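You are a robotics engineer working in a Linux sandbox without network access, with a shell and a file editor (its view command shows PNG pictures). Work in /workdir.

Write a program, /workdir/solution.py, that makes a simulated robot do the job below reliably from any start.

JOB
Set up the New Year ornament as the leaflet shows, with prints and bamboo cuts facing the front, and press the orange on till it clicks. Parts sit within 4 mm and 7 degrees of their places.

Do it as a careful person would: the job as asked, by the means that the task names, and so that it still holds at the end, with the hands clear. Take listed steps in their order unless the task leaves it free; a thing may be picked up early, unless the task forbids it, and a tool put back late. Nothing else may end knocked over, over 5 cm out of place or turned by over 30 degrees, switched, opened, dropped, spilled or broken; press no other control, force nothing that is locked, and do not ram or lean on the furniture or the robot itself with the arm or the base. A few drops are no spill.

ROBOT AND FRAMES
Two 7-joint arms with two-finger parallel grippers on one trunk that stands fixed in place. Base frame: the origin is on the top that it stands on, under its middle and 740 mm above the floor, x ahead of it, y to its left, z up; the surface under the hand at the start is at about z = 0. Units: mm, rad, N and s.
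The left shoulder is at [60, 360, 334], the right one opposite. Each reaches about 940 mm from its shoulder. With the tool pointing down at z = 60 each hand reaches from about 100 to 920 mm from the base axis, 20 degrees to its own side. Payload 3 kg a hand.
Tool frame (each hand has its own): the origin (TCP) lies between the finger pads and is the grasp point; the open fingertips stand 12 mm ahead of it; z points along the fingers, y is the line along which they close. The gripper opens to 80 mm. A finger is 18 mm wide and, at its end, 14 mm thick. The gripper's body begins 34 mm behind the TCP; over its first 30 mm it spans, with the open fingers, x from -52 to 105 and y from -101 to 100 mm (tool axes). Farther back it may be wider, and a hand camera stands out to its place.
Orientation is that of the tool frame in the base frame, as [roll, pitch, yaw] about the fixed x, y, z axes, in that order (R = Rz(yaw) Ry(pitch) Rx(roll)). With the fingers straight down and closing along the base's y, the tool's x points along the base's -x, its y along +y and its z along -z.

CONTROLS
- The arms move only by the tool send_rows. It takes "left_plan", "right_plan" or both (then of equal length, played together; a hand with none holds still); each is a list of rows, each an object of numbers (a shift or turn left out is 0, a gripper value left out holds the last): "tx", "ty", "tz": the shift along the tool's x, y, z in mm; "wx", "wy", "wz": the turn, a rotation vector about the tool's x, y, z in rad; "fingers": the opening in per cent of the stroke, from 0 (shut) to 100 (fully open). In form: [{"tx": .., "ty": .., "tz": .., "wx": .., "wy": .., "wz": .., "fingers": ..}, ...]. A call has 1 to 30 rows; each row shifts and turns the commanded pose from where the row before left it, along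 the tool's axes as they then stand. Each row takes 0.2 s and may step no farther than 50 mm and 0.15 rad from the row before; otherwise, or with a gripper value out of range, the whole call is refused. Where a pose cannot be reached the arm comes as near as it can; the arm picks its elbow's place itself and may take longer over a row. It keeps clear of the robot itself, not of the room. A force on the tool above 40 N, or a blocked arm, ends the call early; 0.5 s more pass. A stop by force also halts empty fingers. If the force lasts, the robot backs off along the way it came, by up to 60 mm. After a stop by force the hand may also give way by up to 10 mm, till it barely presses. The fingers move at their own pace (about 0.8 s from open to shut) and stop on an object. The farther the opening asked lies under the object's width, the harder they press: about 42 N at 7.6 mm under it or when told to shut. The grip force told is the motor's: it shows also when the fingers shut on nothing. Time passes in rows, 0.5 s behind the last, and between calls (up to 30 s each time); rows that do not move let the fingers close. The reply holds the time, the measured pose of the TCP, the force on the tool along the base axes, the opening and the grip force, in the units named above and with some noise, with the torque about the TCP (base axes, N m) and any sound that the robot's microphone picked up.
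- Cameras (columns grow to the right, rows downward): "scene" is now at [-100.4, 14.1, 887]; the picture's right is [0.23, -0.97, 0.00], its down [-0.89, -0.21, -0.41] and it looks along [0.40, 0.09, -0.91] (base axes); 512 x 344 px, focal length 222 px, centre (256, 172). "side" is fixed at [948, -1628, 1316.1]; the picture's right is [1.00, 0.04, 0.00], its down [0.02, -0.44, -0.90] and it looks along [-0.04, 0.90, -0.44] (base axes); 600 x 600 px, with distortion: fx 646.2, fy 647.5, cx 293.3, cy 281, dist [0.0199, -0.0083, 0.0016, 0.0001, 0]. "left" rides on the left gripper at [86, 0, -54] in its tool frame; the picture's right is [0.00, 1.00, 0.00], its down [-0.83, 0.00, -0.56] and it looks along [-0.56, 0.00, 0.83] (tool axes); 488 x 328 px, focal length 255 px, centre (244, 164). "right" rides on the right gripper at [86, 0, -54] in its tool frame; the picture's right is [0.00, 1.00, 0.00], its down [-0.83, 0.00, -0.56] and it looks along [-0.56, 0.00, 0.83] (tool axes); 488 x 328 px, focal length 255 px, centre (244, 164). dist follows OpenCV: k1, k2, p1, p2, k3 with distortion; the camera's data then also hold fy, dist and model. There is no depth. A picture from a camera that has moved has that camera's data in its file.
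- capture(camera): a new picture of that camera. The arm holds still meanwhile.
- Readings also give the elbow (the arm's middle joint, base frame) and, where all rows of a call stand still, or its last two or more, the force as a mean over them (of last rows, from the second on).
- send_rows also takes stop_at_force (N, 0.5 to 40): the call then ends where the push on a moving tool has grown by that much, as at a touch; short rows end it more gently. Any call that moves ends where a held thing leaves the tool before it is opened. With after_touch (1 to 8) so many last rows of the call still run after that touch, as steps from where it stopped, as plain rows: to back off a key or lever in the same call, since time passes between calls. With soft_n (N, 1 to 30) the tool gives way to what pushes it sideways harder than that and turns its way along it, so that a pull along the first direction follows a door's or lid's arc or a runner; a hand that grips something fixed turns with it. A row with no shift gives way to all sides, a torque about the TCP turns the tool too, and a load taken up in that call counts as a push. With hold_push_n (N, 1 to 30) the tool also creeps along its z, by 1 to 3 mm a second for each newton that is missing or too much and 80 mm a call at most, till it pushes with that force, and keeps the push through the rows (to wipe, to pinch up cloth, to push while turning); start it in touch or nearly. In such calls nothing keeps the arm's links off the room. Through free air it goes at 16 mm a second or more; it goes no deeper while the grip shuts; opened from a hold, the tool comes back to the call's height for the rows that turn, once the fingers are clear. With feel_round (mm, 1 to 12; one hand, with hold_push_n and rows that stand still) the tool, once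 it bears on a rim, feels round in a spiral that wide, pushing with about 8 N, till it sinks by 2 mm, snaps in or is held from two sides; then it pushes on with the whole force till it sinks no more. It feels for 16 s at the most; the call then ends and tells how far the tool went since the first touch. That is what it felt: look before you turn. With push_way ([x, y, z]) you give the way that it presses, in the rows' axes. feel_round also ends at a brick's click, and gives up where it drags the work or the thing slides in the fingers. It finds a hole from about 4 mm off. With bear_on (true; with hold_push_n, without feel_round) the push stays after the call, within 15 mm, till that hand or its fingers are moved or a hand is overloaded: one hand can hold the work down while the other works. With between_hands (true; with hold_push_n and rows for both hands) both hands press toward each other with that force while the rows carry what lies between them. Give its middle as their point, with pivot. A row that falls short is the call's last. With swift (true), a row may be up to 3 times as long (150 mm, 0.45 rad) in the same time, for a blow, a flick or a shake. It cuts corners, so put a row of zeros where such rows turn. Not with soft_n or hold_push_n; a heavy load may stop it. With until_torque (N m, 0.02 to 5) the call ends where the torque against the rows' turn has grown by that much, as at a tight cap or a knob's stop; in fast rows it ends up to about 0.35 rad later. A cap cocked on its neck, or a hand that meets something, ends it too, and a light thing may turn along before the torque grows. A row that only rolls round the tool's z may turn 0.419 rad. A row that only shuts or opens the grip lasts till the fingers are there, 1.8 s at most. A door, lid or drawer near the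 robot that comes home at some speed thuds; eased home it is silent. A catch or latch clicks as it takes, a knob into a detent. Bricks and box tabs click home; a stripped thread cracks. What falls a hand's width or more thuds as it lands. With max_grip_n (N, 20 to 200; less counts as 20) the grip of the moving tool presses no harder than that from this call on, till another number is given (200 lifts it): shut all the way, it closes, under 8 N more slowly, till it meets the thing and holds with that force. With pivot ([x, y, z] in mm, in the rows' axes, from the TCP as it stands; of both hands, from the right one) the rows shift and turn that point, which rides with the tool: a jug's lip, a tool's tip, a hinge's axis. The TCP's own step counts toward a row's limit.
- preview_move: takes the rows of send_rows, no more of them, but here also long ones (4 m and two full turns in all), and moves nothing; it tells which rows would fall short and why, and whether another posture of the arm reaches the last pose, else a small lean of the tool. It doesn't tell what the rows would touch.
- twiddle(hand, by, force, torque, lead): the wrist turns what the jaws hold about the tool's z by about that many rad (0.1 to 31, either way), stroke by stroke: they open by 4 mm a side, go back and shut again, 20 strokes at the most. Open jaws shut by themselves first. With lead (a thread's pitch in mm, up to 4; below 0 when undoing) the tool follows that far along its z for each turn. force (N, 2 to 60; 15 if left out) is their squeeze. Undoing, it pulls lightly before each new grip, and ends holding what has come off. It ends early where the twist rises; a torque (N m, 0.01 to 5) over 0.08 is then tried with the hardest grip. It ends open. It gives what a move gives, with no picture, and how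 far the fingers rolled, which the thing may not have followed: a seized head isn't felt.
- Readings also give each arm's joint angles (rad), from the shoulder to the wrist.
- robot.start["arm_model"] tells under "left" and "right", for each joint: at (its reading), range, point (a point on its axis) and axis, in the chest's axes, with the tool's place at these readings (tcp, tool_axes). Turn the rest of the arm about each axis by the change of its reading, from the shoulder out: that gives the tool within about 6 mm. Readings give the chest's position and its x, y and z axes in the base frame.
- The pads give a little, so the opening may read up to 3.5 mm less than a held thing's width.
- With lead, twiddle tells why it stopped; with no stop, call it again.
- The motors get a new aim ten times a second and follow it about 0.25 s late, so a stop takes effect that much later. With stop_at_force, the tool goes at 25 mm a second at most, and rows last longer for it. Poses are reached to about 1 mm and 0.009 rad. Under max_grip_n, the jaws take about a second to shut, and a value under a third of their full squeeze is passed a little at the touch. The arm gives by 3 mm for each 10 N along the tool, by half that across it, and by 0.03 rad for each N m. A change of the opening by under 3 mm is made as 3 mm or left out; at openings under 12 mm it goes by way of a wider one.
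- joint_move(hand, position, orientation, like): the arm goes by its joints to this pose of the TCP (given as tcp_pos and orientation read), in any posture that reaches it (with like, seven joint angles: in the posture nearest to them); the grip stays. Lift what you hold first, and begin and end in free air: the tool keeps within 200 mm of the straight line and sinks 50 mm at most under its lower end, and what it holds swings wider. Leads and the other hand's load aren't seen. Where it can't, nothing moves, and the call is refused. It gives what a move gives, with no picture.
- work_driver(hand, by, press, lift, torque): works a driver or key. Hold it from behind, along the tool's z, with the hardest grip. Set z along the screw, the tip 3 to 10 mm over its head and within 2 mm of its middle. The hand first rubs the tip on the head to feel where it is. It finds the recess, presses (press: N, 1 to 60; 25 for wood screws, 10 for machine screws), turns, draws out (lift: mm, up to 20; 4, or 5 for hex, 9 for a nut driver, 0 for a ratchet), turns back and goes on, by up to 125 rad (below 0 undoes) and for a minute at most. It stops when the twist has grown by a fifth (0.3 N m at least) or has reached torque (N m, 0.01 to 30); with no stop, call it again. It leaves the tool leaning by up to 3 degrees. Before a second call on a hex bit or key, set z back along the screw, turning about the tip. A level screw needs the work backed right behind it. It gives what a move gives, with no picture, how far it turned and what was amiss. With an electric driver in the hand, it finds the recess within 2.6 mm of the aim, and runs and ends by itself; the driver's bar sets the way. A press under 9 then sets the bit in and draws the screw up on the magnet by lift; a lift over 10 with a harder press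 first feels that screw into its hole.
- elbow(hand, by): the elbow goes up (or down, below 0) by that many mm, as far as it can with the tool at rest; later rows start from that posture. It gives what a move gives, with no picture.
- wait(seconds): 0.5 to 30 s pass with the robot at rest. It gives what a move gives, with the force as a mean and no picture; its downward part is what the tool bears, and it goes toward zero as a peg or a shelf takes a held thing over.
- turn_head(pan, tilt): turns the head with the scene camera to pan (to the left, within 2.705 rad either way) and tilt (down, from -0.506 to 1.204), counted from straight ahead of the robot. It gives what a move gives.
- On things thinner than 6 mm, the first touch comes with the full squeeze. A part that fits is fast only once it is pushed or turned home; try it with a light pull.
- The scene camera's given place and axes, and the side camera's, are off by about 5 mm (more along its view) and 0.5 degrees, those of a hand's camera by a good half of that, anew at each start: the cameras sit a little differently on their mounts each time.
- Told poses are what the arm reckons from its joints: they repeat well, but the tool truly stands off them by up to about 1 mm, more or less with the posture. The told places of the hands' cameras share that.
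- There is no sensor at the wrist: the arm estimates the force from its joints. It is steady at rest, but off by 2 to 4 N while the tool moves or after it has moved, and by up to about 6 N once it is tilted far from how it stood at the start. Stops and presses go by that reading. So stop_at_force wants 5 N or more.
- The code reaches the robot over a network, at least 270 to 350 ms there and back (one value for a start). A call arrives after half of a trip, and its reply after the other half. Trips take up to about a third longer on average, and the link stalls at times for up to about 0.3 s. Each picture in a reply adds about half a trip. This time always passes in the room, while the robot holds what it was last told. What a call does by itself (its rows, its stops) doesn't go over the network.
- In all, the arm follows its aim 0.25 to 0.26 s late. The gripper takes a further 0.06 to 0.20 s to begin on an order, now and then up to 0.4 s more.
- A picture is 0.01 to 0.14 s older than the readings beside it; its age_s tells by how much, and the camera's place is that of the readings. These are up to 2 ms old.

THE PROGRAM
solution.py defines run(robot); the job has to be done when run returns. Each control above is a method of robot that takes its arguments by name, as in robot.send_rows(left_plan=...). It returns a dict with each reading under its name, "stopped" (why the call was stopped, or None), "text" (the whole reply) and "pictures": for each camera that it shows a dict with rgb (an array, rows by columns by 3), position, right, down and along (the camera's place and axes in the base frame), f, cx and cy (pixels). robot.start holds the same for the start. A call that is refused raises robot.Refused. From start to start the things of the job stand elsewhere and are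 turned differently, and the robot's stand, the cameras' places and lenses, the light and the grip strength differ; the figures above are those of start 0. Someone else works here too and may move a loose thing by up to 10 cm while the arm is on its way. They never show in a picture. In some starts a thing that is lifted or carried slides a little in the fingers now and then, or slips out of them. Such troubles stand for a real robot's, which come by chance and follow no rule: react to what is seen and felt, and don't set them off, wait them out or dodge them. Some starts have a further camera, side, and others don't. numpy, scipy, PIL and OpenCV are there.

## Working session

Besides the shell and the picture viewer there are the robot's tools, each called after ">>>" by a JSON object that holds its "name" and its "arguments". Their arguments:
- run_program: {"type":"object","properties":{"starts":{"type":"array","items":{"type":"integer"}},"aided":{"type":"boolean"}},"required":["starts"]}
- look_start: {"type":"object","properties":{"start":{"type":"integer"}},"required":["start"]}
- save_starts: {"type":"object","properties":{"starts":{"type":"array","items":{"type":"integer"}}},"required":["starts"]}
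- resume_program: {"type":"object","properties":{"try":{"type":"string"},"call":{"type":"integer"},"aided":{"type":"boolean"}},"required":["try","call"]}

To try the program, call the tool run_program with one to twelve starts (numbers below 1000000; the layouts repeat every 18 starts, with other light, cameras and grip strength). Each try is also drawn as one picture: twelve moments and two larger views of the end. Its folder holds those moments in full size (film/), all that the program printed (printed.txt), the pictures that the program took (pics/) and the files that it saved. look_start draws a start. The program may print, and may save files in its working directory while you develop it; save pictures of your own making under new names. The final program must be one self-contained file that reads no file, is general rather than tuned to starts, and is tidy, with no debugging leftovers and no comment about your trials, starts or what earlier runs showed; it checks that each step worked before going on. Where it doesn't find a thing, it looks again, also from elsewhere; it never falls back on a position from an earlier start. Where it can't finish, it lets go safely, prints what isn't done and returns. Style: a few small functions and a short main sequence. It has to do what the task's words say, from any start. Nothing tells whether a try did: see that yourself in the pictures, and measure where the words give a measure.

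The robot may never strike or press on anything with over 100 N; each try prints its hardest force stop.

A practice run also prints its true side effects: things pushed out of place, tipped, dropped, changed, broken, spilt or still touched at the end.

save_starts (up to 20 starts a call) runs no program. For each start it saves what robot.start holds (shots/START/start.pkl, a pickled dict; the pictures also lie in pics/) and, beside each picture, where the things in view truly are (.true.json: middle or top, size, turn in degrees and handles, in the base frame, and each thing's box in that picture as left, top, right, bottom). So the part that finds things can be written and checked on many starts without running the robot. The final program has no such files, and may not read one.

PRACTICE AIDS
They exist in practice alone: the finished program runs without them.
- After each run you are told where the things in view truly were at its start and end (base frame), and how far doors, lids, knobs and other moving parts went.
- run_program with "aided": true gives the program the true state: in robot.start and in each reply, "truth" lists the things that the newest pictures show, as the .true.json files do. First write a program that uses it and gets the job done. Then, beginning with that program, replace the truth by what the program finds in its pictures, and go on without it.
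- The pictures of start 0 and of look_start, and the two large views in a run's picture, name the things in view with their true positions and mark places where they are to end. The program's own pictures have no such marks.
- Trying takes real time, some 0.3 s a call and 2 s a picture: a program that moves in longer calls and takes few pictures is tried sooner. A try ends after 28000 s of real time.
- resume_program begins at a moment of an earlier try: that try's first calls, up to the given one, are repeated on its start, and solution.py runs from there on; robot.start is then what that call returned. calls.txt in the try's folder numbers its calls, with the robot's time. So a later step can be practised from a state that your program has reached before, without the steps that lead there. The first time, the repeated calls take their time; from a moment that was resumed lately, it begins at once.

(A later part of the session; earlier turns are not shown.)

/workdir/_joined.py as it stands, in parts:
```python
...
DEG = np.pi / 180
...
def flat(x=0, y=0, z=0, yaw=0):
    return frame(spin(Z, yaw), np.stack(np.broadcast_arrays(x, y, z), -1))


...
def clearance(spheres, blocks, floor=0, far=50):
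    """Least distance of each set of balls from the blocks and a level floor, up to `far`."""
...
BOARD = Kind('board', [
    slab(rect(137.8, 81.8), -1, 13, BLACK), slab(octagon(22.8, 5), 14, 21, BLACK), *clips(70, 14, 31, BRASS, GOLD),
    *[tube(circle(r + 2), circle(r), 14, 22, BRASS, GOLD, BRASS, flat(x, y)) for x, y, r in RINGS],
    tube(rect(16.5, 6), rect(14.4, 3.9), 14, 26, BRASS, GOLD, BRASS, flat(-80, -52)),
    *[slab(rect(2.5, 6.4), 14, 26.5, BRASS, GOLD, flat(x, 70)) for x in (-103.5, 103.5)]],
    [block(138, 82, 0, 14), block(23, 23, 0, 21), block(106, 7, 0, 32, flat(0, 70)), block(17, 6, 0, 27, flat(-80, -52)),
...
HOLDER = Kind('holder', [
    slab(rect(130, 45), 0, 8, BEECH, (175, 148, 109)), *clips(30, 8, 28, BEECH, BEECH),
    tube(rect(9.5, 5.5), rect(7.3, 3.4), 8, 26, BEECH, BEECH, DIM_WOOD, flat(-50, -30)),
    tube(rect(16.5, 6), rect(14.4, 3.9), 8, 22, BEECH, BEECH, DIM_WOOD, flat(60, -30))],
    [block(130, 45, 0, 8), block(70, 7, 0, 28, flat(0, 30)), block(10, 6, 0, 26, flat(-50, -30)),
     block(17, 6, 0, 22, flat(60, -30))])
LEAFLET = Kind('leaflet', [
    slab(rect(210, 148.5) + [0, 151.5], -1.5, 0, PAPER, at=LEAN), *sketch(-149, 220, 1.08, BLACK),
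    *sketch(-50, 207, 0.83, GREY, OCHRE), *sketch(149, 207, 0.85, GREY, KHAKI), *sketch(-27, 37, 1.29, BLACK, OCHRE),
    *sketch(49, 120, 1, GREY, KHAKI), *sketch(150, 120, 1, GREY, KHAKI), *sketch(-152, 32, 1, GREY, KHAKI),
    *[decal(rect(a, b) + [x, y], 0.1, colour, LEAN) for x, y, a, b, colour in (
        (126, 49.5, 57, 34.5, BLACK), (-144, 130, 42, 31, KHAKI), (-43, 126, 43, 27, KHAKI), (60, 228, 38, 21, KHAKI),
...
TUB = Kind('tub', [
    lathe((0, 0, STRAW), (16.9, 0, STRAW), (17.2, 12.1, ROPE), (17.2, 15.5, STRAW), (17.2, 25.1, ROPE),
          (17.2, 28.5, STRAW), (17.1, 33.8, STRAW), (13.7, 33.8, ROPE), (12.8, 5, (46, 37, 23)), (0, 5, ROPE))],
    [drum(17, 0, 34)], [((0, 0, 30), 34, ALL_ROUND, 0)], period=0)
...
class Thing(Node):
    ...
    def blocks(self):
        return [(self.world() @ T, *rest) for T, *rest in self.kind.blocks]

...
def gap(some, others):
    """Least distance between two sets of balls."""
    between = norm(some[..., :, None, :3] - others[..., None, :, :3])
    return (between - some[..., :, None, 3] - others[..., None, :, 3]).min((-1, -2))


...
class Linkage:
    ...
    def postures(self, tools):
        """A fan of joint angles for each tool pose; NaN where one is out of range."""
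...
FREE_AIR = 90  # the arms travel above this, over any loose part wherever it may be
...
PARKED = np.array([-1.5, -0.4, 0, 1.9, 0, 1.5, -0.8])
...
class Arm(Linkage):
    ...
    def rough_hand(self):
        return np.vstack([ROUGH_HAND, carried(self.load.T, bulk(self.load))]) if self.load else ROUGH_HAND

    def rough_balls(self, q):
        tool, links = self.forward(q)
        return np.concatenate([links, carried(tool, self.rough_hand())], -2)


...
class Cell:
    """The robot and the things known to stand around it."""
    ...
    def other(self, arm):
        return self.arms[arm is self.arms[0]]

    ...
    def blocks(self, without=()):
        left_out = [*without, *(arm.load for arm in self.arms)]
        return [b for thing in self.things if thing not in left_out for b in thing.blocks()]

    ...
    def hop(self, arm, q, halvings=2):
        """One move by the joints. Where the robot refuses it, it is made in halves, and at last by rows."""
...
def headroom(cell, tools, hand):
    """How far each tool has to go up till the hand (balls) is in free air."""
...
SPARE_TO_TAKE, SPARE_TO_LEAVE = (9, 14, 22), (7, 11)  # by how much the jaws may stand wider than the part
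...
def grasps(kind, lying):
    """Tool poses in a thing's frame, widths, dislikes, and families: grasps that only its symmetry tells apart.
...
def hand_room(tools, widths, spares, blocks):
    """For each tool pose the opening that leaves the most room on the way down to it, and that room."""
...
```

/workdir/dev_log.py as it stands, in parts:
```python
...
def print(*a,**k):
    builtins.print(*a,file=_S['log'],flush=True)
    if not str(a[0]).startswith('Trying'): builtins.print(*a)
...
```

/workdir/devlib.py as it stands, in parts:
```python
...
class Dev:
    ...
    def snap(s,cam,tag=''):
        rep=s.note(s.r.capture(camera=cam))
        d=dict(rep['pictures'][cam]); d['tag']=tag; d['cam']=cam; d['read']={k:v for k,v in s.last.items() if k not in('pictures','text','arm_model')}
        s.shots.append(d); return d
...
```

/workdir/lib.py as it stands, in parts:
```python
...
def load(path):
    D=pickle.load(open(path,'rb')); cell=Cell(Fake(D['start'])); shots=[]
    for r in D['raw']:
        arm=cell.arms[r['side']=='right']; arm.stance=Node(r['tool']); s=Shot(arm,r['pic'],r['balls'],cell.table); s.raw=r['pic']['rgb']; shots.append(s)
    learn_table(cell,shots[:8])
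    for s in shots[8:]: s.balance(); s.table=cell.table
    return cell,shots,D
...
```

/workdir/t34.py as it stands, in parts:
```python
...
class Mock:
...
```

View /workdir/pics/a.png

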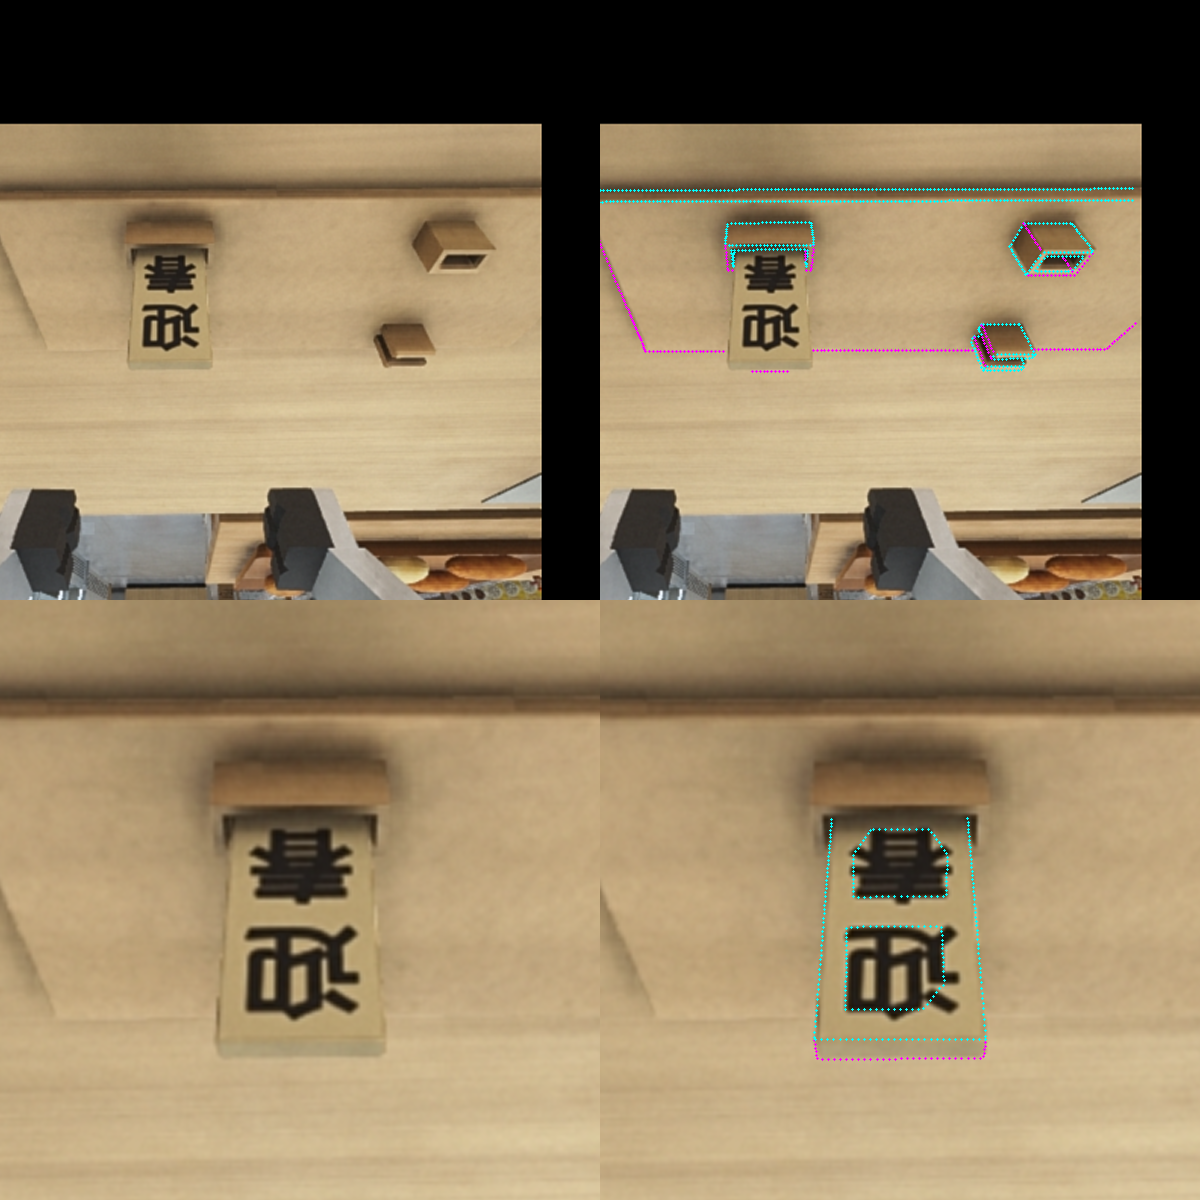

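```bash
cd /workdir && grep -v -E "guesses|REFUSED|Trying" runs/028_start115/log.txt | cut -c1-150 | sed -n '1,32p'; echo ...; grep -v -E "guesses|REFUSED|Trying" runs/028_start115/log.txt | cut -c1-150 | grep -n -E -A14 -B4 "TROUBLE the"; python - <<'E'
import json,glob
f=sorted(glob.glob('/workdir/shots/6/**/*true.json',recursive=True))[0]
for t in json.load(open(f)) if isinstance(json.load(open(f)),list) else [json.load(open(f))]: print(str(t)[:400])
E
```

```text
        find leaflet 0.98 [  0.   -0.    1.  653.2 215.4   0. ] 
  1 c85 t342 survey board [166.1 121.2   0. ] -84 
  1 c85 t342 survey holder [ 428.4 -235.4    0. ] -73 
  1 c85 t342 survey screen [ 457.  -226.4    8. ] -73 
  1 c85 t342 survey fan [ 384.8 -196.6    8. ] -73 
  1 c85 t342 survey plaque [ 417.7 -301.6    8. ] -73 
  1 c85 t342 survey leaflet [653.2 215.4   0. ] -94 
  1 c85 t342 survey tray [214.1 490.1  -0. ] 96 
  1 c85 t342 survey foot [466.4 154.5   0. ] 33 
  1 c85 t342 survey large mochi [446.3 266.1   0. ] -3 
  1 c85 t342 survey small mochi [335.  302.7   0. ] -1 
  1 c85 t342 survey orange [292.6 386.    0. ] 0 
  1 c85 t342 survey bamboo [231.8 -65.8   0. ] -49 
  1 c85 t342 survey bamboo [ 251.6 -255.     0. ] -152 
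  1 c85 t342 survey barrel [317.3 -51.3   0. ] -114 
  1 c85 t342 survey tub [  62.1 -177.3    0. ] 5 
  1 c85 t342 survey tub [ 151.6 -223.2    0. ] -1 
  2 c92 t449 bamboo take merit 1.07 l0.69/229 miss   
  3 c95 t452 bamboo take merit 0.98 l0.68/258 miss   
  4 c98 t456 bamboo take merit 0.86 l0.60/411 miss   
  5 c99 t458 bamboo gripped left 20.0 of 20.9 pitch 50 cost 3  miss   
  6 c104 t472 bamboo set down at [ 600. -160.    0.] tilt 0  miss   
        find bamboo 1.27 [  -0.     0.     1.   600.3 -160.4    0.9] 
        examine bamboo 1.31 [  -0.     0.     1.   599.7 -160.5    0. ] 
  7 c122 t515 bamboo found again  miss   
  8 c127 t547 barrel take merit 1.24 l0.78/238 miss   
  9 c130 t551 barrel take merit 1.20 l0.93/406 miss   
 10 c133 t554 barrel take merit 1.00 l0.87/531 miss   
 11 c134 t556 barrel gripped left 30.7 of 32.0 pitch -20 cost 2  miss   
 12 c137 t561 barrel set down at [400.2  -0.1   0. ] tilt 0  miss   
    stopped: send_rows stopped in row 21 (l nd): the on the tool changed by as much as was asked; the 
        find barrel 1.19 [  0.    0.    1.  400.7  -1.1   0. ] 
...
73- 49 c340 t1023 large mochi take merit 1.33 r0.94/112 miss   
74- 50 c343 t1027 large mochi take merit 1.18 r0.73/194 miss   
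75- 51 c346 t1030 large mochi take merit 0.84 r0.45/249 miss   
76- 52 c347 t1033 large mochi gripped right 56.2 of 58.0 pitch -10 cost 8  miss   
77:        TROUBLE the large mochi is not where it was c350
78-        find large mochi 0.89 [  0.1  -0.4  -0.9 328.6 286.1  31.3] 
79-        examine large mochi 0.87 [  0.1  -0.5  -0.9 328.5 287.4  31.8] 
80-        find large mochi 0.62 [  0.    0.    1.  332.4 344.6  -0. ] 
81-        examine large mochi 0.95 [  0.1  -0.5  -0.9 328.  287.8  31.7] 
82- 53 c373 t1135 large mochi found again  miss   
83- 54 c378 t1154 large mochi take merit 0.87 r0.49/164 miss   
84- 55 c381 t1160 large mochi take merit 0.97 r0.57/196 miss   
85- 56 c384 t1165 large mochi take merit 0.81 r0.90/178 miss   
86- 57 c385 t1168 large mochi gripped right 55.9 of 58.0 pitch 50 cost 48  miss   
87-        draw out 70, pinch 97.0 -> 34.9 
88- 58 c392 t1192 large mochi set down at [440.  104.7  23.6] tilt 65  miss   
89-        find large mochi 1.37 [ -0.    0.    1.  439.2  84.8   0. ] 
90-        examine large mochi 1.37 [  0.    0.    1.  439.4  84.5   0.7] 
91- 59 c410 t1242 large mochi found again  miss   
--
109- 77 c490 t1464 fan inserted False [-0.2  0.   1.5]  miss   
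110- 78 c493 t1472 fan watch merit 0.50 l0.77/99 r0.89/18 miss [0.1 0.3 0.4 0.1]  slip [ 0.5  0.  -0.3  0.   0.2  0. ]
111- 79 c499 t1483 fan verify merit 0.70 l0.91/203 r0.94/32 miss [0.2 0.5 0.4 0. ]  
112- 80 c509 t1498 small mochi take merit -0.84 r0.03/70 miss   
113:        TROUBLE the small mochi is not where it was c509
114-        find small mochi 1.34 [  0.    0.    1.  334.2 352.    0. ] 
115-        examine small mochi 1.34 [  0.   -0.    1.  334.7 351.9   0. ] 
116- 81 c521 t1522 small mochi found again  miss   
117- 82 c525 t1530 small mochi take merit 1.24 r0.89/75 miss   
118- 83 c528 t1533 small mochi take merit 1.15 r0.73/121 miss   
119- 84 c531 t1536 small mochi take merit 1.05 r0.62/124 miss   
120- 85 c532 t1538 small mochi gripped right 45.0 of 46.0 pitch 30 cost 10  miss   
121- 86 c538 t1550 small mochi watch merit 0.76 r0.32/161 miss [  0.9 112.    3.2   0. ]  slip [ 0. -0. -0.  0.  0.  0.]
122- 87 c545 t1568 small mochi watch merit 0.32 r0.46/168 l1.00/2 miss [ 0.5 27.7  0.6  0. ]  slip [-0.1 -0.   0.  -0.  -0.1  0. ]
123- 88 c549 t1577 small mochi watch merit 0.27 r0.46/180 l0.00/0 miss [ 0.4 12.   0.6  0. ]  slip [-0.1 -0.   0.  -0.  -0.1  0. ]
124- 89 c551 t1582 small mochi inserted False [ 1.7 -2.2  2.4]  miss   
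125- 90 c554 t1586 small mochi watch merit 0.22 r0.50/181 l0.00/0 miss [0.5 1.  0.7 0. ]  slip [ 0.1  0.  -0.1  0.  -0.5  0. ]
126- 91 c560 t1593 small mochi verify merit 0.76 r0.76/132 l0.60/75 miss [0.6 0.5 0.3 0. ]  
127- 92 c573 t1606 orange take merit 1.00 r0.59/87 miss   
--
149-112 c678 t1784 tub take merit 1.40 l0.93/471 miss   
150-113 c681 t1788 tub take merit 1.39 l0.92/610 miss   
151-114 c684 t1792 tub take merit 1.08 l0.92/383 miss   
152-115 c685 t1794 tub gripped left 32.8 of 34.0 pitch -30 cost 7  miss   
153:        TROUBLE the tub is not where it was c687
154-        find tub 1.32 [  -0.     0.    -1.   157.6 -291.1   34. ] 
155-        examine tub 1.37 [   0.     0.    -1.   157.9 -290.9   34.8] 
156-116 c710 t1834 tub found again  miss   
157-117 c715 t1849 bamboo take merit 1.25 l0.81/264 miss   
158-118 c718 t1852 bamboo take merit 1.29 l0.84/285 miss   
159-119 c721 t1855 bamboo take merit 1.16 l0.68/515 miss   
160-120 c722 t1857 bamboo gripped left 19.0 of 19.5 pitch 50 cost 4  miss   
161-121 c730 t1873 bamboo set down at [400. 320.   0.] tilt 0  miss   
162-    stopped: send_rows stopped in row 21 (l nd): the on the tool changed by as much as was asked; the 
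163-        find bamboo 1.27 [  0.   -0.    1.  398.9 320.1  -0. ] 
164-        examine bamboo 1.31 [  0.   -0.    1.  399.1 319.7   0.3] 
165-122 c752 t1916 bamboo found again  miss   
166-        TROUBLE no hand has room for the tub c752
167-        TROUBLE no hand has room for the tub c752
{'time_s': 0.0, 'things': [{'name': 'lacquer board', 'centre': [377.0, 174.0, 16.0], 'size': [276.0, 164.0, 32.0], 'yaw': -86.0, 'tilt': 0, 'foot_top_z': [0.0, 32.0], 'box': [23, 0, 318, 52]}, {'name': 'offering stand foot', 'centre': [506.0, 522.0, 22.0], 'size': [54.0, 54.0, 44.0], 'yaw': -122.0, 'tilt': 0, 'foot_top_z': [0.0, 44.0], 'box': [449, 56, 488, 122]}, {'name': 'offering tray', 'centre
```

```bash
cd /workdir && cat src/e_arm.py src/f_motion.py
```

```text
# ---------------------------------------------------------------- the arms' geometry

def balls(radius, centres):
    return np.c_[centres, np.broadcast_to(radius, len(centres))]


def carried(T, spheres):
    """The balls (x, y, z, radius) as carried by each pose."""
    centres = apply(T, spheres[:, :3])
    return np.concatenate([centres, np.broadcast_to(spheres[:, 3:], centres.shape[:-1] + (1,))], -1)


def gap(some, others):
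    """Least distance between two sets of balls."""
    between = norm(some[..., :, None, :3] - others[..., None, :, :3])
    return (between - some[..., :, None, 3] - others[..., None, :, 3]).min((-1, -2))


ROUGH_HAND = np.vstack([balls(42, grid([0], [-75, -38, 0, 38, 75], [-68])),
                        balls(24, grid([0], [-45, -15, 15, 45], [-12])),
                        balls(28, [[90, 0, -65], [50, 0, -80], [-38, 0, -62]]),
                        balls(50, [[0, 0, -130], [0, 45, -130]])])
HAND_BODY = np.vstack([balls(12, grid([-12, 12], np.linspace(-95, 95, 15), [-42])),
                       balls(27, grid([0], np.linspace(-84, 82, 10), [-62])),
                       balls(33, grid([0], np.linspace(-78, 76, 7), [-88])),
                       balls(13, grid([-43], [-9, 9], [-53, -71])),
                       balls(14, grid([82, 99], [-6, 6], [-57, -73])),
                       balls(12, [[40, 0, -87], [55, 0, -81], [70, 0, -76]]),
                       balls(48, [[0, 0, -130], [0, 0, -165]]), balls(34, [[0, 62, -132]])])
FINGER = np.vstack([balls(4.5, grid([-4.7, 0, 4.7], np.linspace(inner, outer, 2 + (outer > 14)), [z]))
                    for z, inner, outer in ((7.7, 4.5, 9.5), (2, 4.5, 10.5), (-4, 5.5, 13), (-10, 9, 16),
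                                            (-16, 11, 19), (-23, 10, 22), (-30, 7, 22))])


def finger_balls(tools, openings):
    return np.concatenate([carried(tools @ flat(yaw=yaw) @ flat(y=openings / 2), FINGER) for yaw in (0, np.pi)], -2)


def swing(axis, u, v):
    """The angle about the axis that takes u towards v."""
    return np.arctan2(dot(np.cross(u, v), axis), dot(u, v) - dot(u, axis) * dot(v, axis))


def swing_twice(a, b, u, v, branch):
    """The angles about two square axes that take u to v, turning about b first."""
    middle = (dot(v, a)[..., None] * a + dot(u, b)[..., None] * b
              + (branch * np.sqrt(dot(u, u) - dot(v, a) ** 2 - dot(u, b) ** 2))[..., None] * np.cross(a, b))
    return swing(a, middle, v), swing(b, u, middle)


class Linkage:
    """The joints of one arm, with balls for its links."""

    def __init__(self, start, side):
        model = start['arm_model'][side]
        chest = frame(np.transpose(start['chest axes']), start['chest position'])
        self.at, (self.low, self.high) = np.array(model['at']), np.transpose(model['range'])
        self.whim = np.zeros(7)  # a liking for some postures, drawn anew so that a second try goes another way
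        self.points, self.axes = apply(chest, np.array(model['point'])), unit(model['axis'] @ chest[:3, :3].T)
        self.tool_at = chest @ frame(Rotation.from_matrix(np.transpose(model['tool_axes'])).as_matrix(), model['tcp'])
        (shoulder, _, upper, elbow, wrist, _, flange), a = self.points, self.axes
        back, up = a[4] * np.sign(a[4] @ (elbow - wrist)), -self.tool_at[:3, 2]
        inward = -a[5] * np.sign(shoulder[1])
        self.link_balls = [
            (0, balls(66, [shoulder + 60 * a[1], shoulder - 60 * a[1]])),
            (1, balls(62, np.linspace(shoulder, upper, 5)[1:4])),
            (2, balls(66, [elbow + 50 * a[3], elbow - 50 * a[3]])),
            (4, balls(60, [wrist + 340 * back, wrist + 280 * back, wrist + 220 * back])),
            (4, balls([42, 42, 55], [wrist + k * back + j * inward for k, j in ((150, 60), (80, 85), (0, 70))])),
            (5, balls(54, [wrist, flange + 75 * up, flange + 140 * up]))]

    def turn(self, joint, by):
        axes = spin(self.axes[joint], by)
        return frame(axes, self.points[joint] - axes @ self.points[joint])

    def forward(self, q):
        """The tool's pose and the links' balls for joint angles."""
        links = list(itertools.accumulate((self.turn(j, q[..., j] - self.at[j]) for j in range(7)), np.matmul))
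        return links[6] @ self.tool_at, np.concatenate([carried(links[j], b) for j, b in self.link_balls], -2)

    @np.errstate(invalid='ignore')
    def postures(self, tools):
        """A fan of joint angles for each tool pose; NaN where one is out of range."""
        (shoulder, _, _, elbow, wrist, _, _), a = self.points, self.axes
        d7 = np.linspace(self.low[6] + 0.1, self.high[6] - 0.1, 48)[:, None, None] - self.at[6]
        G = (tools @ inv(self.tool_at))[..., None, None, None, :, :] @ self.turn(6, -d7)
        u, v, span = wrist - elbow, shoulder - elbow, apply(inv(G), shoulder) - wrist
        d4 = swing(a[3], u, v) - np.arccos((u @ u + v @ v - dot(span, span)) / (2 * norm(u) * norm(v)))
        both = np.array([1, -1])
        d5, d6 = swing_twice(a[4], a[5], span, apply(self.turn(3, -d4), shoulder) - wrist, both[:, None])
        R = G[..., :3, :3] @ spin(a[5], -d6) @ spin(a[4], -d5) @ spin(a[3], -d4)
        d1, d2 = swing_twice(a[0], a[1], a[2], R @ a[2], both)
        d3 = swing(a[2], a[3], spin(a[1], -d2) @ spin(a[0], -d1) @ R @ a[3])
        q = np.stack(np.broadcast_arrays(d1, d2, d3, d4, d5, d6, d7), -1) + self.at
        q = ((q - self.low) % (2 * np.pi) + self.low).reshape(tools.shape[:-2] + (-1, 7))
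        q[~((q > self.low + 0.05) & (q < self.high - 0.05)).all(-1)] = np.nan
        return q

    def strain(self, q):
        """How awkward a posture is."""
        room = np.minimum(q - self.low, self.high - q)
        return np.exp(-room / 0.2).sum(-1) * 2 + q ** 2 @ [0.03, 0, 0.12, 0, 0.06, 0, 0] + (q - self.at) @ self.whim
# ---------------------------------------------------------------- moving

FREE_AIR = 90  # the arms travel above this, over any loose part wherever it may be
ABOVE_ALL = 280  # and above this while the tall things are not yet found
MARGIN = 18
PARKED = np.array([-1.5, -0.4, 0, 1.9, 0, 1.5, -0.8])
JOINT_WEIGHTS = np.array([1, 1, 0.8, 1, 0.6, 0.6, 0.3])
MAST = [drum(58, 0, 60), block(96, 32, 0, 110, flat(-20)), drum(40, 0, 680, pose((-10, 0, 100), (0, -0.19, 0))),
        drum(110, 740, 980, flat(-120))]


class Arm(Linkage):
    """An arm's readings, its camera, and what it holds."""

    def __init__(self, start, side):
        super().__init__(start, side)
        self.side, self.slip, self.load, self.span = side, Node(), None, 0
        self.refused, self.balked = collections.deque(maxlen=6), collections.deque(maxlen=6)  # postures
        self.note(start)
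        picture = start['pictures'][side]
        axes = Rotation.from_matrix(np.transpose([picture[k] for k in ('right', 'down', 'along')])).as_matrix()
        self.mount = Node(inv(self.tool) @ frame(axes, picture['position']))
        self.aim, self.gain = self.tool, np.ones(3, np.float32)
        base = flat(*self.points[0, :2])
        self.base = [drum(104, 0, 180, base), drum(85, 0, 280, base), block(110, 110, 0, 80, base @ flat(-70), 60)]

    def note(self, reply):
        """Takes up the readings. `tool` is where the joints put the tool, `stance` where the pictures do."""
        def read(name):
            return np.array(reply[f'{self.side}_{name}'])
        self.tool = frame(Rotation.from_euler('xyz', read('orientation')).as_matrix(), read('tcp_pos'))
        self.q, self.width, self.force = read('joint angles'), float(read('gripper_width')), read('wrist_force')
        self.stance = self.slip.parent = Node(self.tool)

    def reckoned(self, tool):
        """The reading at which the tool will truly have this pose, going by the last fit."""
        return self.tool @ inv(self.stance.T) @ tool

    def dazzled(self):
        """Whether its camera is so bright that pale things no longer show."""
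        return self.gain.max() > 1.45

    def balking(self, q):
        """The dislike for postures with the wrist beside the arm's own base, or where the arm has fallen short."""
        def wrist(q):
            return self.forward(q)[1][..., 13, :2]
        return (np.exp(np.minimum(240 - norm(wrist(q) - self.points[0, :2]), 60) / 20)
                + sum(8 * np.exp(-(norm(wrist(q) - wrist(p)) / 60) ** 2) for p in self.balked))

    def rough_hand(self):
        return np.vstack([ROUGH_HAND, carried(self.load.T, bulk(self.load))]) if self.load else ROUGH_HAND

    def rough_balls(self, q):
        tool, links = self.forward(q)
        return np.concatenate([links, carried(tool, self.rough_hand())], -2)


def bulk(thing):
    """A few balls that cover a thing."""
    return balls(8, np.unique((np.vstack([thing.shape.corners, thing.shape.dots[:40]]) / 12).round(), axis=0) * 12)


class Cell:
    """The robot and the things known to stand around it."""

    def __init__(self, robot):
        self.robot, self.things, self.board, self.holder, self.leaflet = robot, [], None, None, None
        self.floor, self.heard = ABOVE_ALL, ''
        self.table = ConvexHull(grid((-40, 800), (-740, 740))).equations
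        self.arms = [Arm(robot.start, side) for side in ('left', 'right')]
        self.body = MAST + self.arms[0].base + self.arms[1].base  # with the berth that the robot gives itself

    def other(self, arm):
        return self.arms[arm is self.arms[0]]

    def call(self, control, **arguments):
        """Uses a control, and notices when a held thing has slipped out. Gives why it was stopped, if it was."""
        try:
            reply = getattr(self.robot, control)(**arguments)
        except self.robot.Refused as refusal:
            raise NoWay(f'{control} was refused: {refusal}') from None
        self.heard += str(reply.get('heard', ''))
        for arm in self.arms:
            arm.note(reply)
        for arm in self.arms:
            if arm.load and (arm.width < 0.35 * arm.span or 'left the tool' in str(reply['stopped'])):
                thing, arm.load = arm.load, None
                thing.attach(None, flat(*arm.tool[:2, 3]))
                for each in self.arms:
                    each.aim = each.tool
                raise Lost(thing)
        return reply['stopped']

    def blocks(self, without=()):
        left_out = [*without, *(arm.load for arm in self.arms)]
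        return [b for thing in self.things if thing not in left_out for b in thing.blocks()]

    def shoot(self, *arms):
        """Pictures from these hands, once they have come to rest."""
        self.call('wait', seconds=0.5)
        spheres = [part for a in self.arms
                   for part in (a.forward(a.q)[1], carried(a.tool, HAND_BODY), finger_balls(a.tool, a.width))]
        spheres += [balls(80, np.linspace(a.points[0] * [1, 1, 0], a.points[0], 5)) for a in self.arms]
        spheres = np.vstack([*spheres, balls(60, [[0, 0, 20], [0, 0, 90]])])
        shots = [Shot(arm, self.robot.capture(camera=arm.side)['pictures'][arm.side], spheres, self.table) for arm in arms]
        for shot in shots:
            shot.balance()
        return shots

    def slide(self, arm, tool, step=40, **options):
        """Moves the tool in a straight line. Gives why it was stopped, if it was."""
        start, way = arm.aim, twist(inv(arm.aim) @ tool).reshape(2, 3)
        count, rows = int(max(norm(way) / (step, 0.1))) + 1, []
        for k in range(1, count + 1):
            row = twist(inv(arm.aim) @ start @ pose(*way * k / count))
            row = np.r_[row[:3].round(1), row[3:].round(3)]
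            arm.aim = arm.aim @ pose(row[:3], row[3:])
            rows.append(dict(zip(('tx', 'ty', 'tz', 'wx', 'wy', 'wz'), row.tolist())))
        for k in range(0, count, 30):
            if stopped := self.call('send_rows', **{f'{arm.side}_plan': rows[k:k + 30]}, **options):
                arm.aim = start @ pose(*way * (apply(inv(start), arm.tool[:3, 3]) @ way[0]) / (way[0] @ way[0] + 1e-3))
                break
        if (apart(arm.aim, arm.tool) > (2.5, 0.03)).any():
            arm.aim = arm.tool
        return stopped

    def reach(self, arm, tool, step=40, suspect=None, **options):
        """Slides to a pose that nothing should keep the hand from. If something does, the suspect is looked for."""
        for _ in range(2):
            if stopped := self.slide(arm, tool, step, **options):
                break
            if (apart(tool, arm.tool) < (2.5, 0.03)).all():
                return
        if stopped and 'blocked' not in stopped:
            raise Lost(suspect) if suspect else Trouble(f'the {arm.side} hand was {stopped}')
        arm.balked.append(arm.q)
        raise NoWay(f'the {arm.side} hand fell short')

    def grip(self, arm, opening, **options):
        self.call('send_rows', **{f'{arm.side}_plan': [{'fingers': min(opening / 0.8, 100)}]}, **options)

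    def room(self, arm, q, others=None):
        """How much more than the margins each posture keeps from everything; below 0 it is too near."""
        spheres, other = arm.rough_balls(q), self.other(arm)
        others = other.rough_balls(other.q) if others is None else others
        return np.minimum.reduce([clearance(spheres[..., 5:, :], self.blocks(), self.floor) - MARGIN,
                                  self.robot_room(spheres, others), *[150 * norm(q - p) - 30 for p in arm.refused]])

    def robot_room(self, spheres, others):
        """How far an arm's balls keep from the robot's body, the other arm's balls and the arm's own links."""
        return np.minimum.reduce([clearance(spheres[..., 5:, :], self.body, -np.inf), gap(spheres, others) - 24,
                                  gap(spheres[..., :5, :], spheres[..., 12:, :]) - 26,
                                  gap(spheres[..., 5:10, :], spheres[..., 16:, :]) - 8])

    def straying(self, arm, q):
        """How far each posture takes the load from where it is best carried: low, and over the table's open part."""
        if not arm.load:
            return 0 * q[..., 0]
        spot = apply(arm.forward(q)[0] @ arm.load.T, arm.load.shape.middle)
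        under = balls(40, spot * [1, 1, 0] + 30 * Z)[:, None]
        return np.maximum.reduce([spot[:, 2] - 270, (spot[:, :2] @ self.table[:, :2].T + self.table[:, 2]).max(1) + 90,
                                  -clearance(under, self.leaflet.blocks() + self.body, -np.inf, 0)])

    def advance(self, arm, a, b, stray):
        """How far the straight way from posture a to b is clear. From a tight spot it only must not get tighter."""
        along = np.linspace(a, b, int(norm((b - a) * JOINT_WEIGHTS) / 0.035) + 2)
        room = self.room(arm, along)
        blocked = np.flatnonzero((room < min(room[0] - 0.5, -3)) | (self.straying(arm, along) > stray))
        return along[max(blocked[0] - 4, 0)] if len(blocked) else b

    def route(self, arm, goal):
        """Postures from here to the goal, with a clear straight way between each two.

        Ways grow from both ends till they meet. The longer that takes, the farther the load may stray."""
        trees, target, least = ([[arm.q]], [[goal]]), goal, self.straying(arm, np.array([arm.q, goal])).max()
        for turn in range(900):
            stray = least + 15 + turn ** 2 / 300
            for tree in trees[::(-1) ** turn]:
                way = tree[norm((np.array([way[-1] for way in tree]) - target) * JOINT_WEIGHTS).argmin()]
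                end = self.advance(arm, way[-1], target, stray)
                tree.append(way + [end])
                met, target = end is target, end
            if met:
                return self.shorten(arm, trees[0][-1] + trees[1][-1][-2::-1], stray)
            target = tree[DICE.integers(len(tree))][-1] + DICE.normal(0, min(0.1 + turn / 60, 0.6), 7)
            target = np.clip(target, arm.low + 0.15, arm.high - 0.15)
        raise NoWay(f'the {arm.side} arm has no clear way')

    def shorten(self, arm, way, stray):
        """Leaves out the postures that a way can do without."""
        for k in range(len(way) - 1, 0, -1):
            if k == 1 or self.advance(arm, way[0], way[k], stray) is way[k]:
                return way[:1] + self.shorten(arm, way[k:], stray)
        return way

    def hop(self, arm, q, halvings=2):
        """One move by the joints. Where the robot refuses it, it is made in halves, and at last by rows."""
        tool = arm.forward(q)[0]
        try:
            stopped = self.call('joint_move', hand=arm.side, position=tool[:3, 3].tolist(), like=q.tolist(),
                                orientation=Rotation.from_matrix(tool[:3, :3]).as_euler('xyz').tolist())
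        except NoWay:
            if halvings:
                self.hop(arm, (arm.q + q) / 2, halvings - 1)
                return self.hop(arm, q, halvings - 1)
            stopped = self.slide(arm, tool)
            if not stopped and abs((arm.q - q) * JOINT_WEIGHTS).max() > 0.25:
                arm.refused.append(q)
                raise
        arm.aim = arm.tool if stopped or (apart(tool, arm.tool) > (2.5, 0.03)).any() else tool
        if stopped:
            raise Trouble(f'the {arm.side} arm was {stopped}')

    def travel(self, arm, goal):
        """Takes the arm through free air to these joint angles, in short moves."""
        if abs(goal - arm.q).max() < 0.03:
            return
        way = self.route(arm, goal)
        for a, b in zip(way, way[1:]):
            for q in np.linspace(a, b, int(abs((b - a) * JOINT_WEIGHTS).max() / 0.7) + 2)[1:]:
                self.hop(arm, q)

    def rise(self, arm):
        """Lifts the hand straight up into free air, gently at first."""
        height = min(headroom(self, arm.aim[None], arm.rough_hand())[0], 250)
        top = flat(z=height) @ arm.aim
        if height > 30:
            self.reach(arm, flat(z=25) @ arm.aim, step=7)
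        if height > 0:
            self.reach(arm, top)

    def park(self, arm):
        if abs(arm.q - PARKED).max() > 0.3:
            self.travel(arm, PARKED)

    def make_way(self, arm):
        """Parks the other arm. Where this one is in its way, it leaves first."""
        try:
            self.park(self.other(arm))
        except NoWay:
            self.park(arm)
            self.park(self.other(arm))

    def aim_camera(self, arms, spot, distances, tilts, dislike, subjects=(), others=None):
        """Takes one of the hands to where its camera has a free view of the spot. Gives that arm, or None."""
        heading, tilt, distance = grid(np.arange(0, 360, 20) * DEG, np.multiply(tilts, DEG), distances).T
        looking_down = frame([Y, X, -Z], np.outer(distance, Z))
        cameras = flat(*spot, heading) @ frame(spin(Y, -tilt), np.zeros(3)) @ looking_down
        towards = unit(cameras[:, :3, 3] - spot)
        sight = np.stack([balls(8, spot + towards * s) for s in np.linspace(45, min(distances) - 40, 16)], 1)
        hidden = clearance(sight, self.blocks(subjects) + MAST, -np.inf) < 0
        if others is not None:
            hidden |= gap(sight, others[others[:, 3] > 8]) < -8
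        wish, options = 4 * hidden + distance / 200 + dislike(towards), []
        for arm in arms:
            Q = arm.postures(cameras @ inv(arm.mount.T))
            cost = np.nan_to_num(arm.strain(Q) / 2 + norm((Q - arm.q) * JOINT_WEIGHTS) / 6, nan=np.inf) + wish[:, None]
            best = np.argsort(cost, 1)[:, :12:4]
            Q, cost = np.take_along_axis(Q, best[..., None], 1), np.take_along_axis(cost, best, 1)
            Q, cost = Q[cost < np.inf], cost[cost < np.inf] + 10 * arm.dazzled()
            if len(Q):
                rooms = self.room(arm, Q, self.other(arm).rough_balls(PARKED) if others is None else others)
                options += [(c + 3 * np.exp(-room / 10), arm, q) for c, q, room in zip(cost, Q, rooms) if room > 3]
        for _, arm, q in sorted(options, key=lambda option: option[0])[:12:3]:
            try:
                if others is None:
                    self.make_way(arm)
                self.travel(arm, q)
                return arm
            except NoWay as trouble:
                print(f'Trying another view, as {trouble}.')
        return None

    def look(self, spot, distances, tilts, dislike, arms=None, subjects=()):
        """A list with a picture of the spot, or without where no hand gets there."""
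        arm = self.aim_camera(arms or self.arms, np.array(spot, float), distances, tilts, dislike, subjects)
        return self.shoot(arm) if arm else []


def headroom(cell, tools, hand):
    """How far each tool has to go up till the hand (balls) is in free air."""
    spheres = carried(tools, hand)
    least = np.maximum(cell.floor + MARGIN + 4 - (spheres[..., 2] - spheres[..., 3]).min(-1), 0)
    height, blocks = np.full(len(tools), np.inf), cell.blocks()
    for more in range(0, 220, 20):
        low = np.flatnonzero(height == np.inf)
        free = low[clearance(spheres[low] + np.outer(least[low] + more, [0, 0, 1, 0])[:, None], blocks) > MARGIN + 3]
        height[free] = least[free] + more
    return height
```

View /workdir/runs/028_start115/film.png

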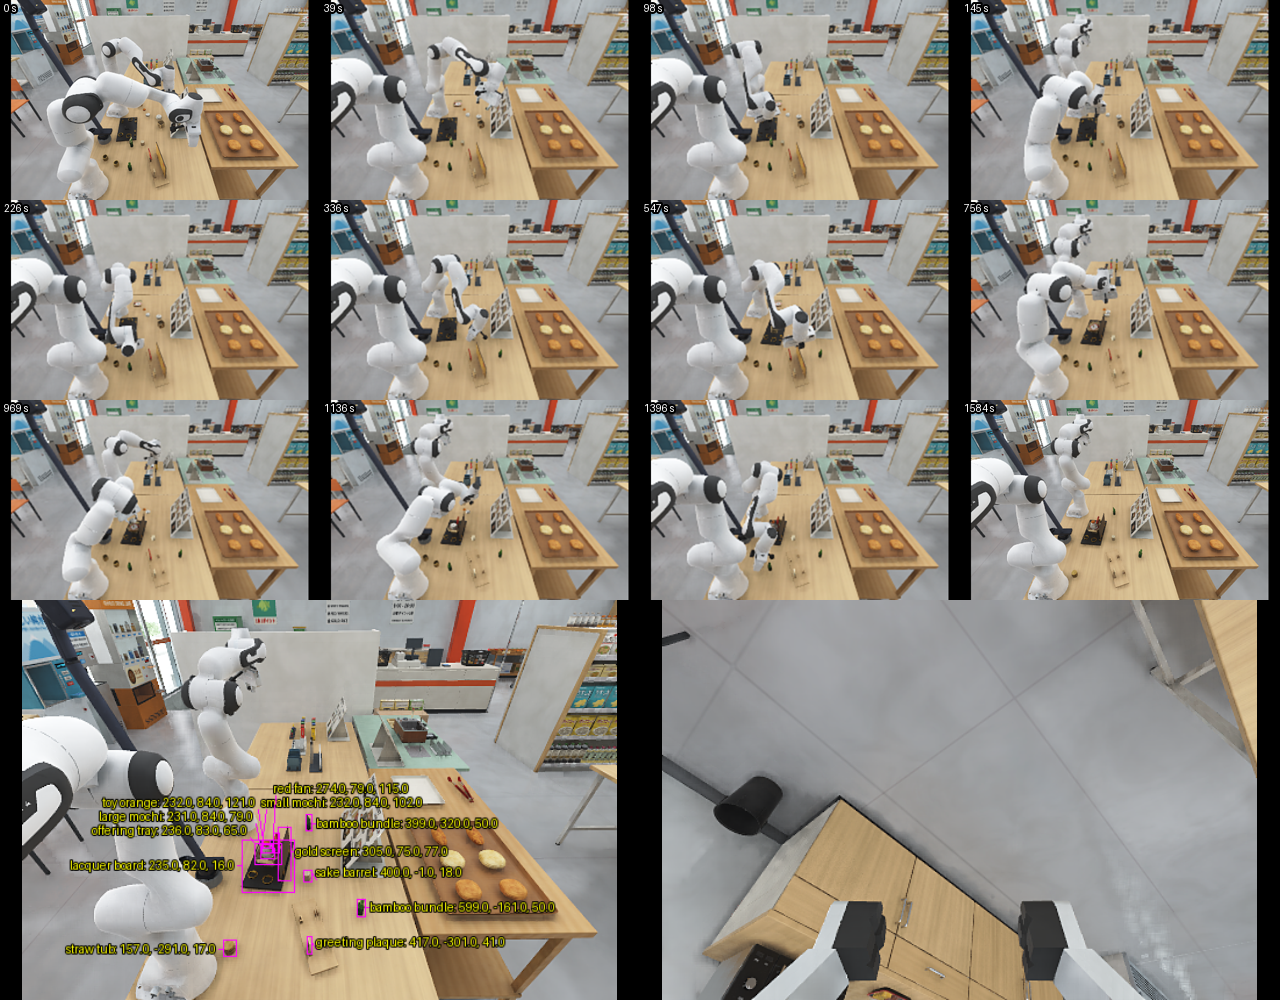

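```bash
cd /workdir && cat t68.py; ls runs/028_start115/s1[12]*; sed -n 680,692p runs/028_start115/calls.txt | cut -c1-250
```

```text
from t34 import *
R=np.random.default_rng(int(sys.argv[1]))
CASES=[(LARGE,151,0),(SMALL,147,0),(FRUIT,180,0),(FRUIT,42,0),(TUB,180,0),(TUB,90,0),(BARREL,180,None),(BARREL,86,None),(BAMBOO,91,None),(FOOT,90,0),(TRAY,177,0),(TRAY,90,0),(TRAY,90,90),(TRAY,90,180),(TRAY,7,None),(PLAQUE,90,0),(PLAQUE,90,180),(PLAQUE,90,90),(PLAQUE,180,0),(FAN,90,0),(FAN,90,180)]
def rest_after(k,t):
    if k in(LARGE,SMALL): return 0 if t<78 else 149
    if k is FRUIT: return 0 if t<88 else 180
    if k is TRAY: return 0 if t<83 else 90 if t<100 else 177
    edge={BAMBOO:14,PLAQUE:5}.get(k,42); return 0 if t<edge else 90 if t<180-edge else 180
def topple(cell,thing,*a):
    T=thing.world(); t=np.arccos(np.clip(T[2,2],-1,1))/DEG; low=apply(T,thing.shape.corners)[:,2].min(); new=rest_after(thing.kind,t); trail.append('%.0f^%.0f'%(t,low))
    ax=unit(np.cross(Z,T[:3,2])+1e-9*X); thing.T=flat(*thing.centre()[:2])@thing.kind.resting(spin(ax,(new-t)*DEG)@T[:3,:3]); thing.lost=False
S.find_again=topple
if "-v" in sys.argv: S.LOG=lambda w,cell,t,*a: print("   ",w,t and t.centre(),"%.0fs"%(time.time()-t0),flush=True) if w[:4] in("grip","set ","TROU") else 0
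for k,t,roll in CASES:
    if len(sys.argv)>3 and k.name not in sys.argv[3]: continue
    out=[]
    for rep in range(int(sys.argv[2])):
        n=R.integers(18); robot=Mock(pickle.load(open(f'shots/{n}/start.pkl','rb'))); cell=robot.cell=Cell(robot); t0=time.time()
        cell.things=true_things(LAY[n]); cell.floor=FREE_AIR; cell.board,cell.holder,cell.leaflet=[[x for x in cell.things if x.kind is kk][0] for kk in(BOARD,HOLDER,LEAFLET)]
        for x in cell.things:
            if x.kind in SLOTS: x.attach(cell.holder)
        for a in cell.arms: cell.hop(a,PARKED)
        seats=leaflet_steps(cell.things); i=[s.thing.kind for s in seats].index(k); seat=seats[i]; thing=seat.thing
        for s in seats[:i]: s.thing.attach(s.base,s.goal())
        while True:
            u=R.uniform(); c=thing.centre()*u+(1-u)*seat.goal()[:3,3]+R.normal(0,50,3)
            T=flat(*c[:2],0,R.uniform(0,7))@k.resting(spin(X,t*DEG)@spin(Z,R.uniform(0,7) if roll is None else roll*DEG))
            if clearance(carried(T,balls(1,k.shape.dots[:200]))[None],cell.blocks([thing])+cell.body,-np.inf)[0]>0 and c[0]>30: break
        thing.attach(None,T); trail=[]
        try: persist(cell,set_up,seat,tries=3); ok='ok'
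        except Trouble as e: ok='FAIL(%s L%d gap %.0f)'%(e,n,clearance(carried(thing.world(),balls(0,k.shape.dots[:200]))[None],cell.blocks([thing]),-np.inf)[0])
        out.append('%s %s %.0fs'%(','.join(trail),ok,time.time()-t0))
    print(k.name,t,roll,' | '.join(out),flush=True)
runs/028_start115/s110.pkl
runs/028_start115/s111.pkl
runs/028_start115/s112.pkl
runs/028_start115/s113.pkl
runs/028_start115/s114.pkl
runs/028_start115/s117.pkl
runs/028_start115/s118.pkl
runs/028_start115/s119.pkl
680 1417.4 s capture
681 1424.2 s joint_move
682 1426.1 s joint_move
683 1428.8 s joint_move
684 1431.0 s joint_move
685 1433.4 s joint_move
686 1435.9 s joint_move
687 1437.2 s wait
688 1437.5 s capture
689 1440.2 s joint_move
690 1442.7 s joint_move
691 1444.9 s joint_move
692 1447.0 s joint_move
```

```bash
cd /workdir && export OMP_NUM_THREADS=1 OPENBLAS_NUM_THREADS=1; cat > t111.py <<'E'
from t34 import *
shots,things,thing,D=snap('028_start115',119)
robot=Mock(pickle.load(open(f'shots/7/start.pkl','rb'))); cell=robot.cell=Cell(robot); cell.things=things; cell.floor=FREE_AIR
cell.board,cell.holder,cell.leaflet=[[x for x in cell.things if x.kind is kk][0] for kk in(BOARD,HOLDER,LEAFLET)]
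thing.T=flat(399,320)
for a in cell.arms: cell.hop(a,PARKED); print(a.points[0])
tub=[t for t in things if t.kind is TUB and t.T[2,2]<0][0]; print(tub.T)
holds,widths,dis,_=grasps(TUB,True); tools=tub.T@holds
tilt=np.arccos(np.clip(-tools[:,2,2],-1,1)); steep=tilt<65*DEG
op,room=hand_room(tools[steep],widths[steep],SPARE_TO_TAKE,cell.blocks()); tools=tools[steep][room>.8]; print(len(tools))
for arm in cell.arms:
    height=headroom(cell,tools,arm.rough_hand())
    Q=arm.postures(flat(z=np.array([0*height,height]))@tools)
    ok=~np.isnan(Q).any((0,-1)); print(arm.side,ok.sum())
    i,j=np.nonzero(ok); sel=np.random.default_rng(0).permutation(len(i))[:6000]; i,j=i[sel],j[sel]
    low=arm.rough_balls(Q[0,i,j]); parked=cell.other(arm).rough_balls(PARKED); hi=arm.rough_balls(Q[1,i,j])
    R=np.array([clearance(low[:,5:16],cell.body,-np.inf),clearance(low[:,16:],cell.body,-np.inf),gap(low,parked)-24,gap(low[:,:5],low[:,12:])-26,gap(low[:,5:10],low[:,16:])-8,cell.room(arm,Q[1,i,j],parked)]).T
    for k in np.argsort(-R.min(1))[:6]: print(R[k],tools[i[k]][:3,2],tools[i[k]][:3,0],tools[i[k]][:3,3])
E
python t111.py
```

```text
[ 59.86 359.92 334.  ]
[  60.14 -360.08  334.  ]
[[   0.52   -0.86    0.01  157.91]
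 [  -0.86   -0.52    0.   -290.87]
 [   0.     -0.01   -1.     34.77]
 [   0.      0.      0.      1.  ]]
560
left 9559
[ 50.    -6.63  67.21 335.09 211.12   1.56] [-0.42 -0.25 -0.87] [ 0.74  0.45 -0.49] [ 164.88 -286.66   18.7 ]
[ 50.    -6.63  78.67 333.21 211.5    1.55] [-0.42 -0.25 -0.87] [ 0.74  0.45 -0.49] [ 164.88 -286.66   18.7 ]
[ 50.    -6.65  67.2  335.1  211.12   1.52] [-0.42 -0.25 -0.87] [ 0.74  0.45 -0.49] [ 164.88 -286.66   18.7 ]
[ 50.    -6.66  78.67 329.46 212.34   1.51] [-0.42 -0.25 -0.87] [ 0.74  0.45 -0.49] [ 164.88 -286.66   18.7 ]
[ 43.95  -6.66  41.15 335.62 211.67   1.52] [-0.42 -0.25 -0.87] [ 0.74  0.45 -0.49] [ 164.88 -286.66   18.7 ]
[ 33.15  -6.66  28.27 336.47 212.64   1.52] [-0.42 -0.25 -0.87] [ 0.74  0.45 -0.49] [ 164.88 -286.66   18.7 ]
right 339
[ 50.    -8.76 285.72  97.59 213.35   3.99] [-0.65 -0.39 -0.65] [-0.56 -0.34  0.76] [ 168.55 -284.44   15.17]
[ 50.    -8.77 448.3   49.95 218.83   1.4 ] [-0.65 -0.39 -0.65] [-0.56 -0.34  0.76] [ 168.55 -284.44   15.17]
[ 50.    -8.77 255.3   92.01 209.1    0.05] [-0.65 -0.39 -0.65] [-0.56 -0.34  0.76] [ 168.55 -284.44   15.17]
[ 50.    -8.78 277.47  95.48 213.41   3.99] [-0.57 -0.5  -0.65] [-0.49 -0.43  0.76] [ 167.28 -282.71   15.16]
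[ 50.    -8.78 429.72  47.62 218.62  -1.68] [-0.57 -0.5  -0.65] [-0.49 -0.43  0.76] [ 167.28 -282.71   15.16]
[ 50.    -8.78 460.56  43.12 218.23  -0.13] [-0.65 -0.39 -0.65] [-0.56 -0.34  0.76] [ 168.55 -284.44   15.17]
```

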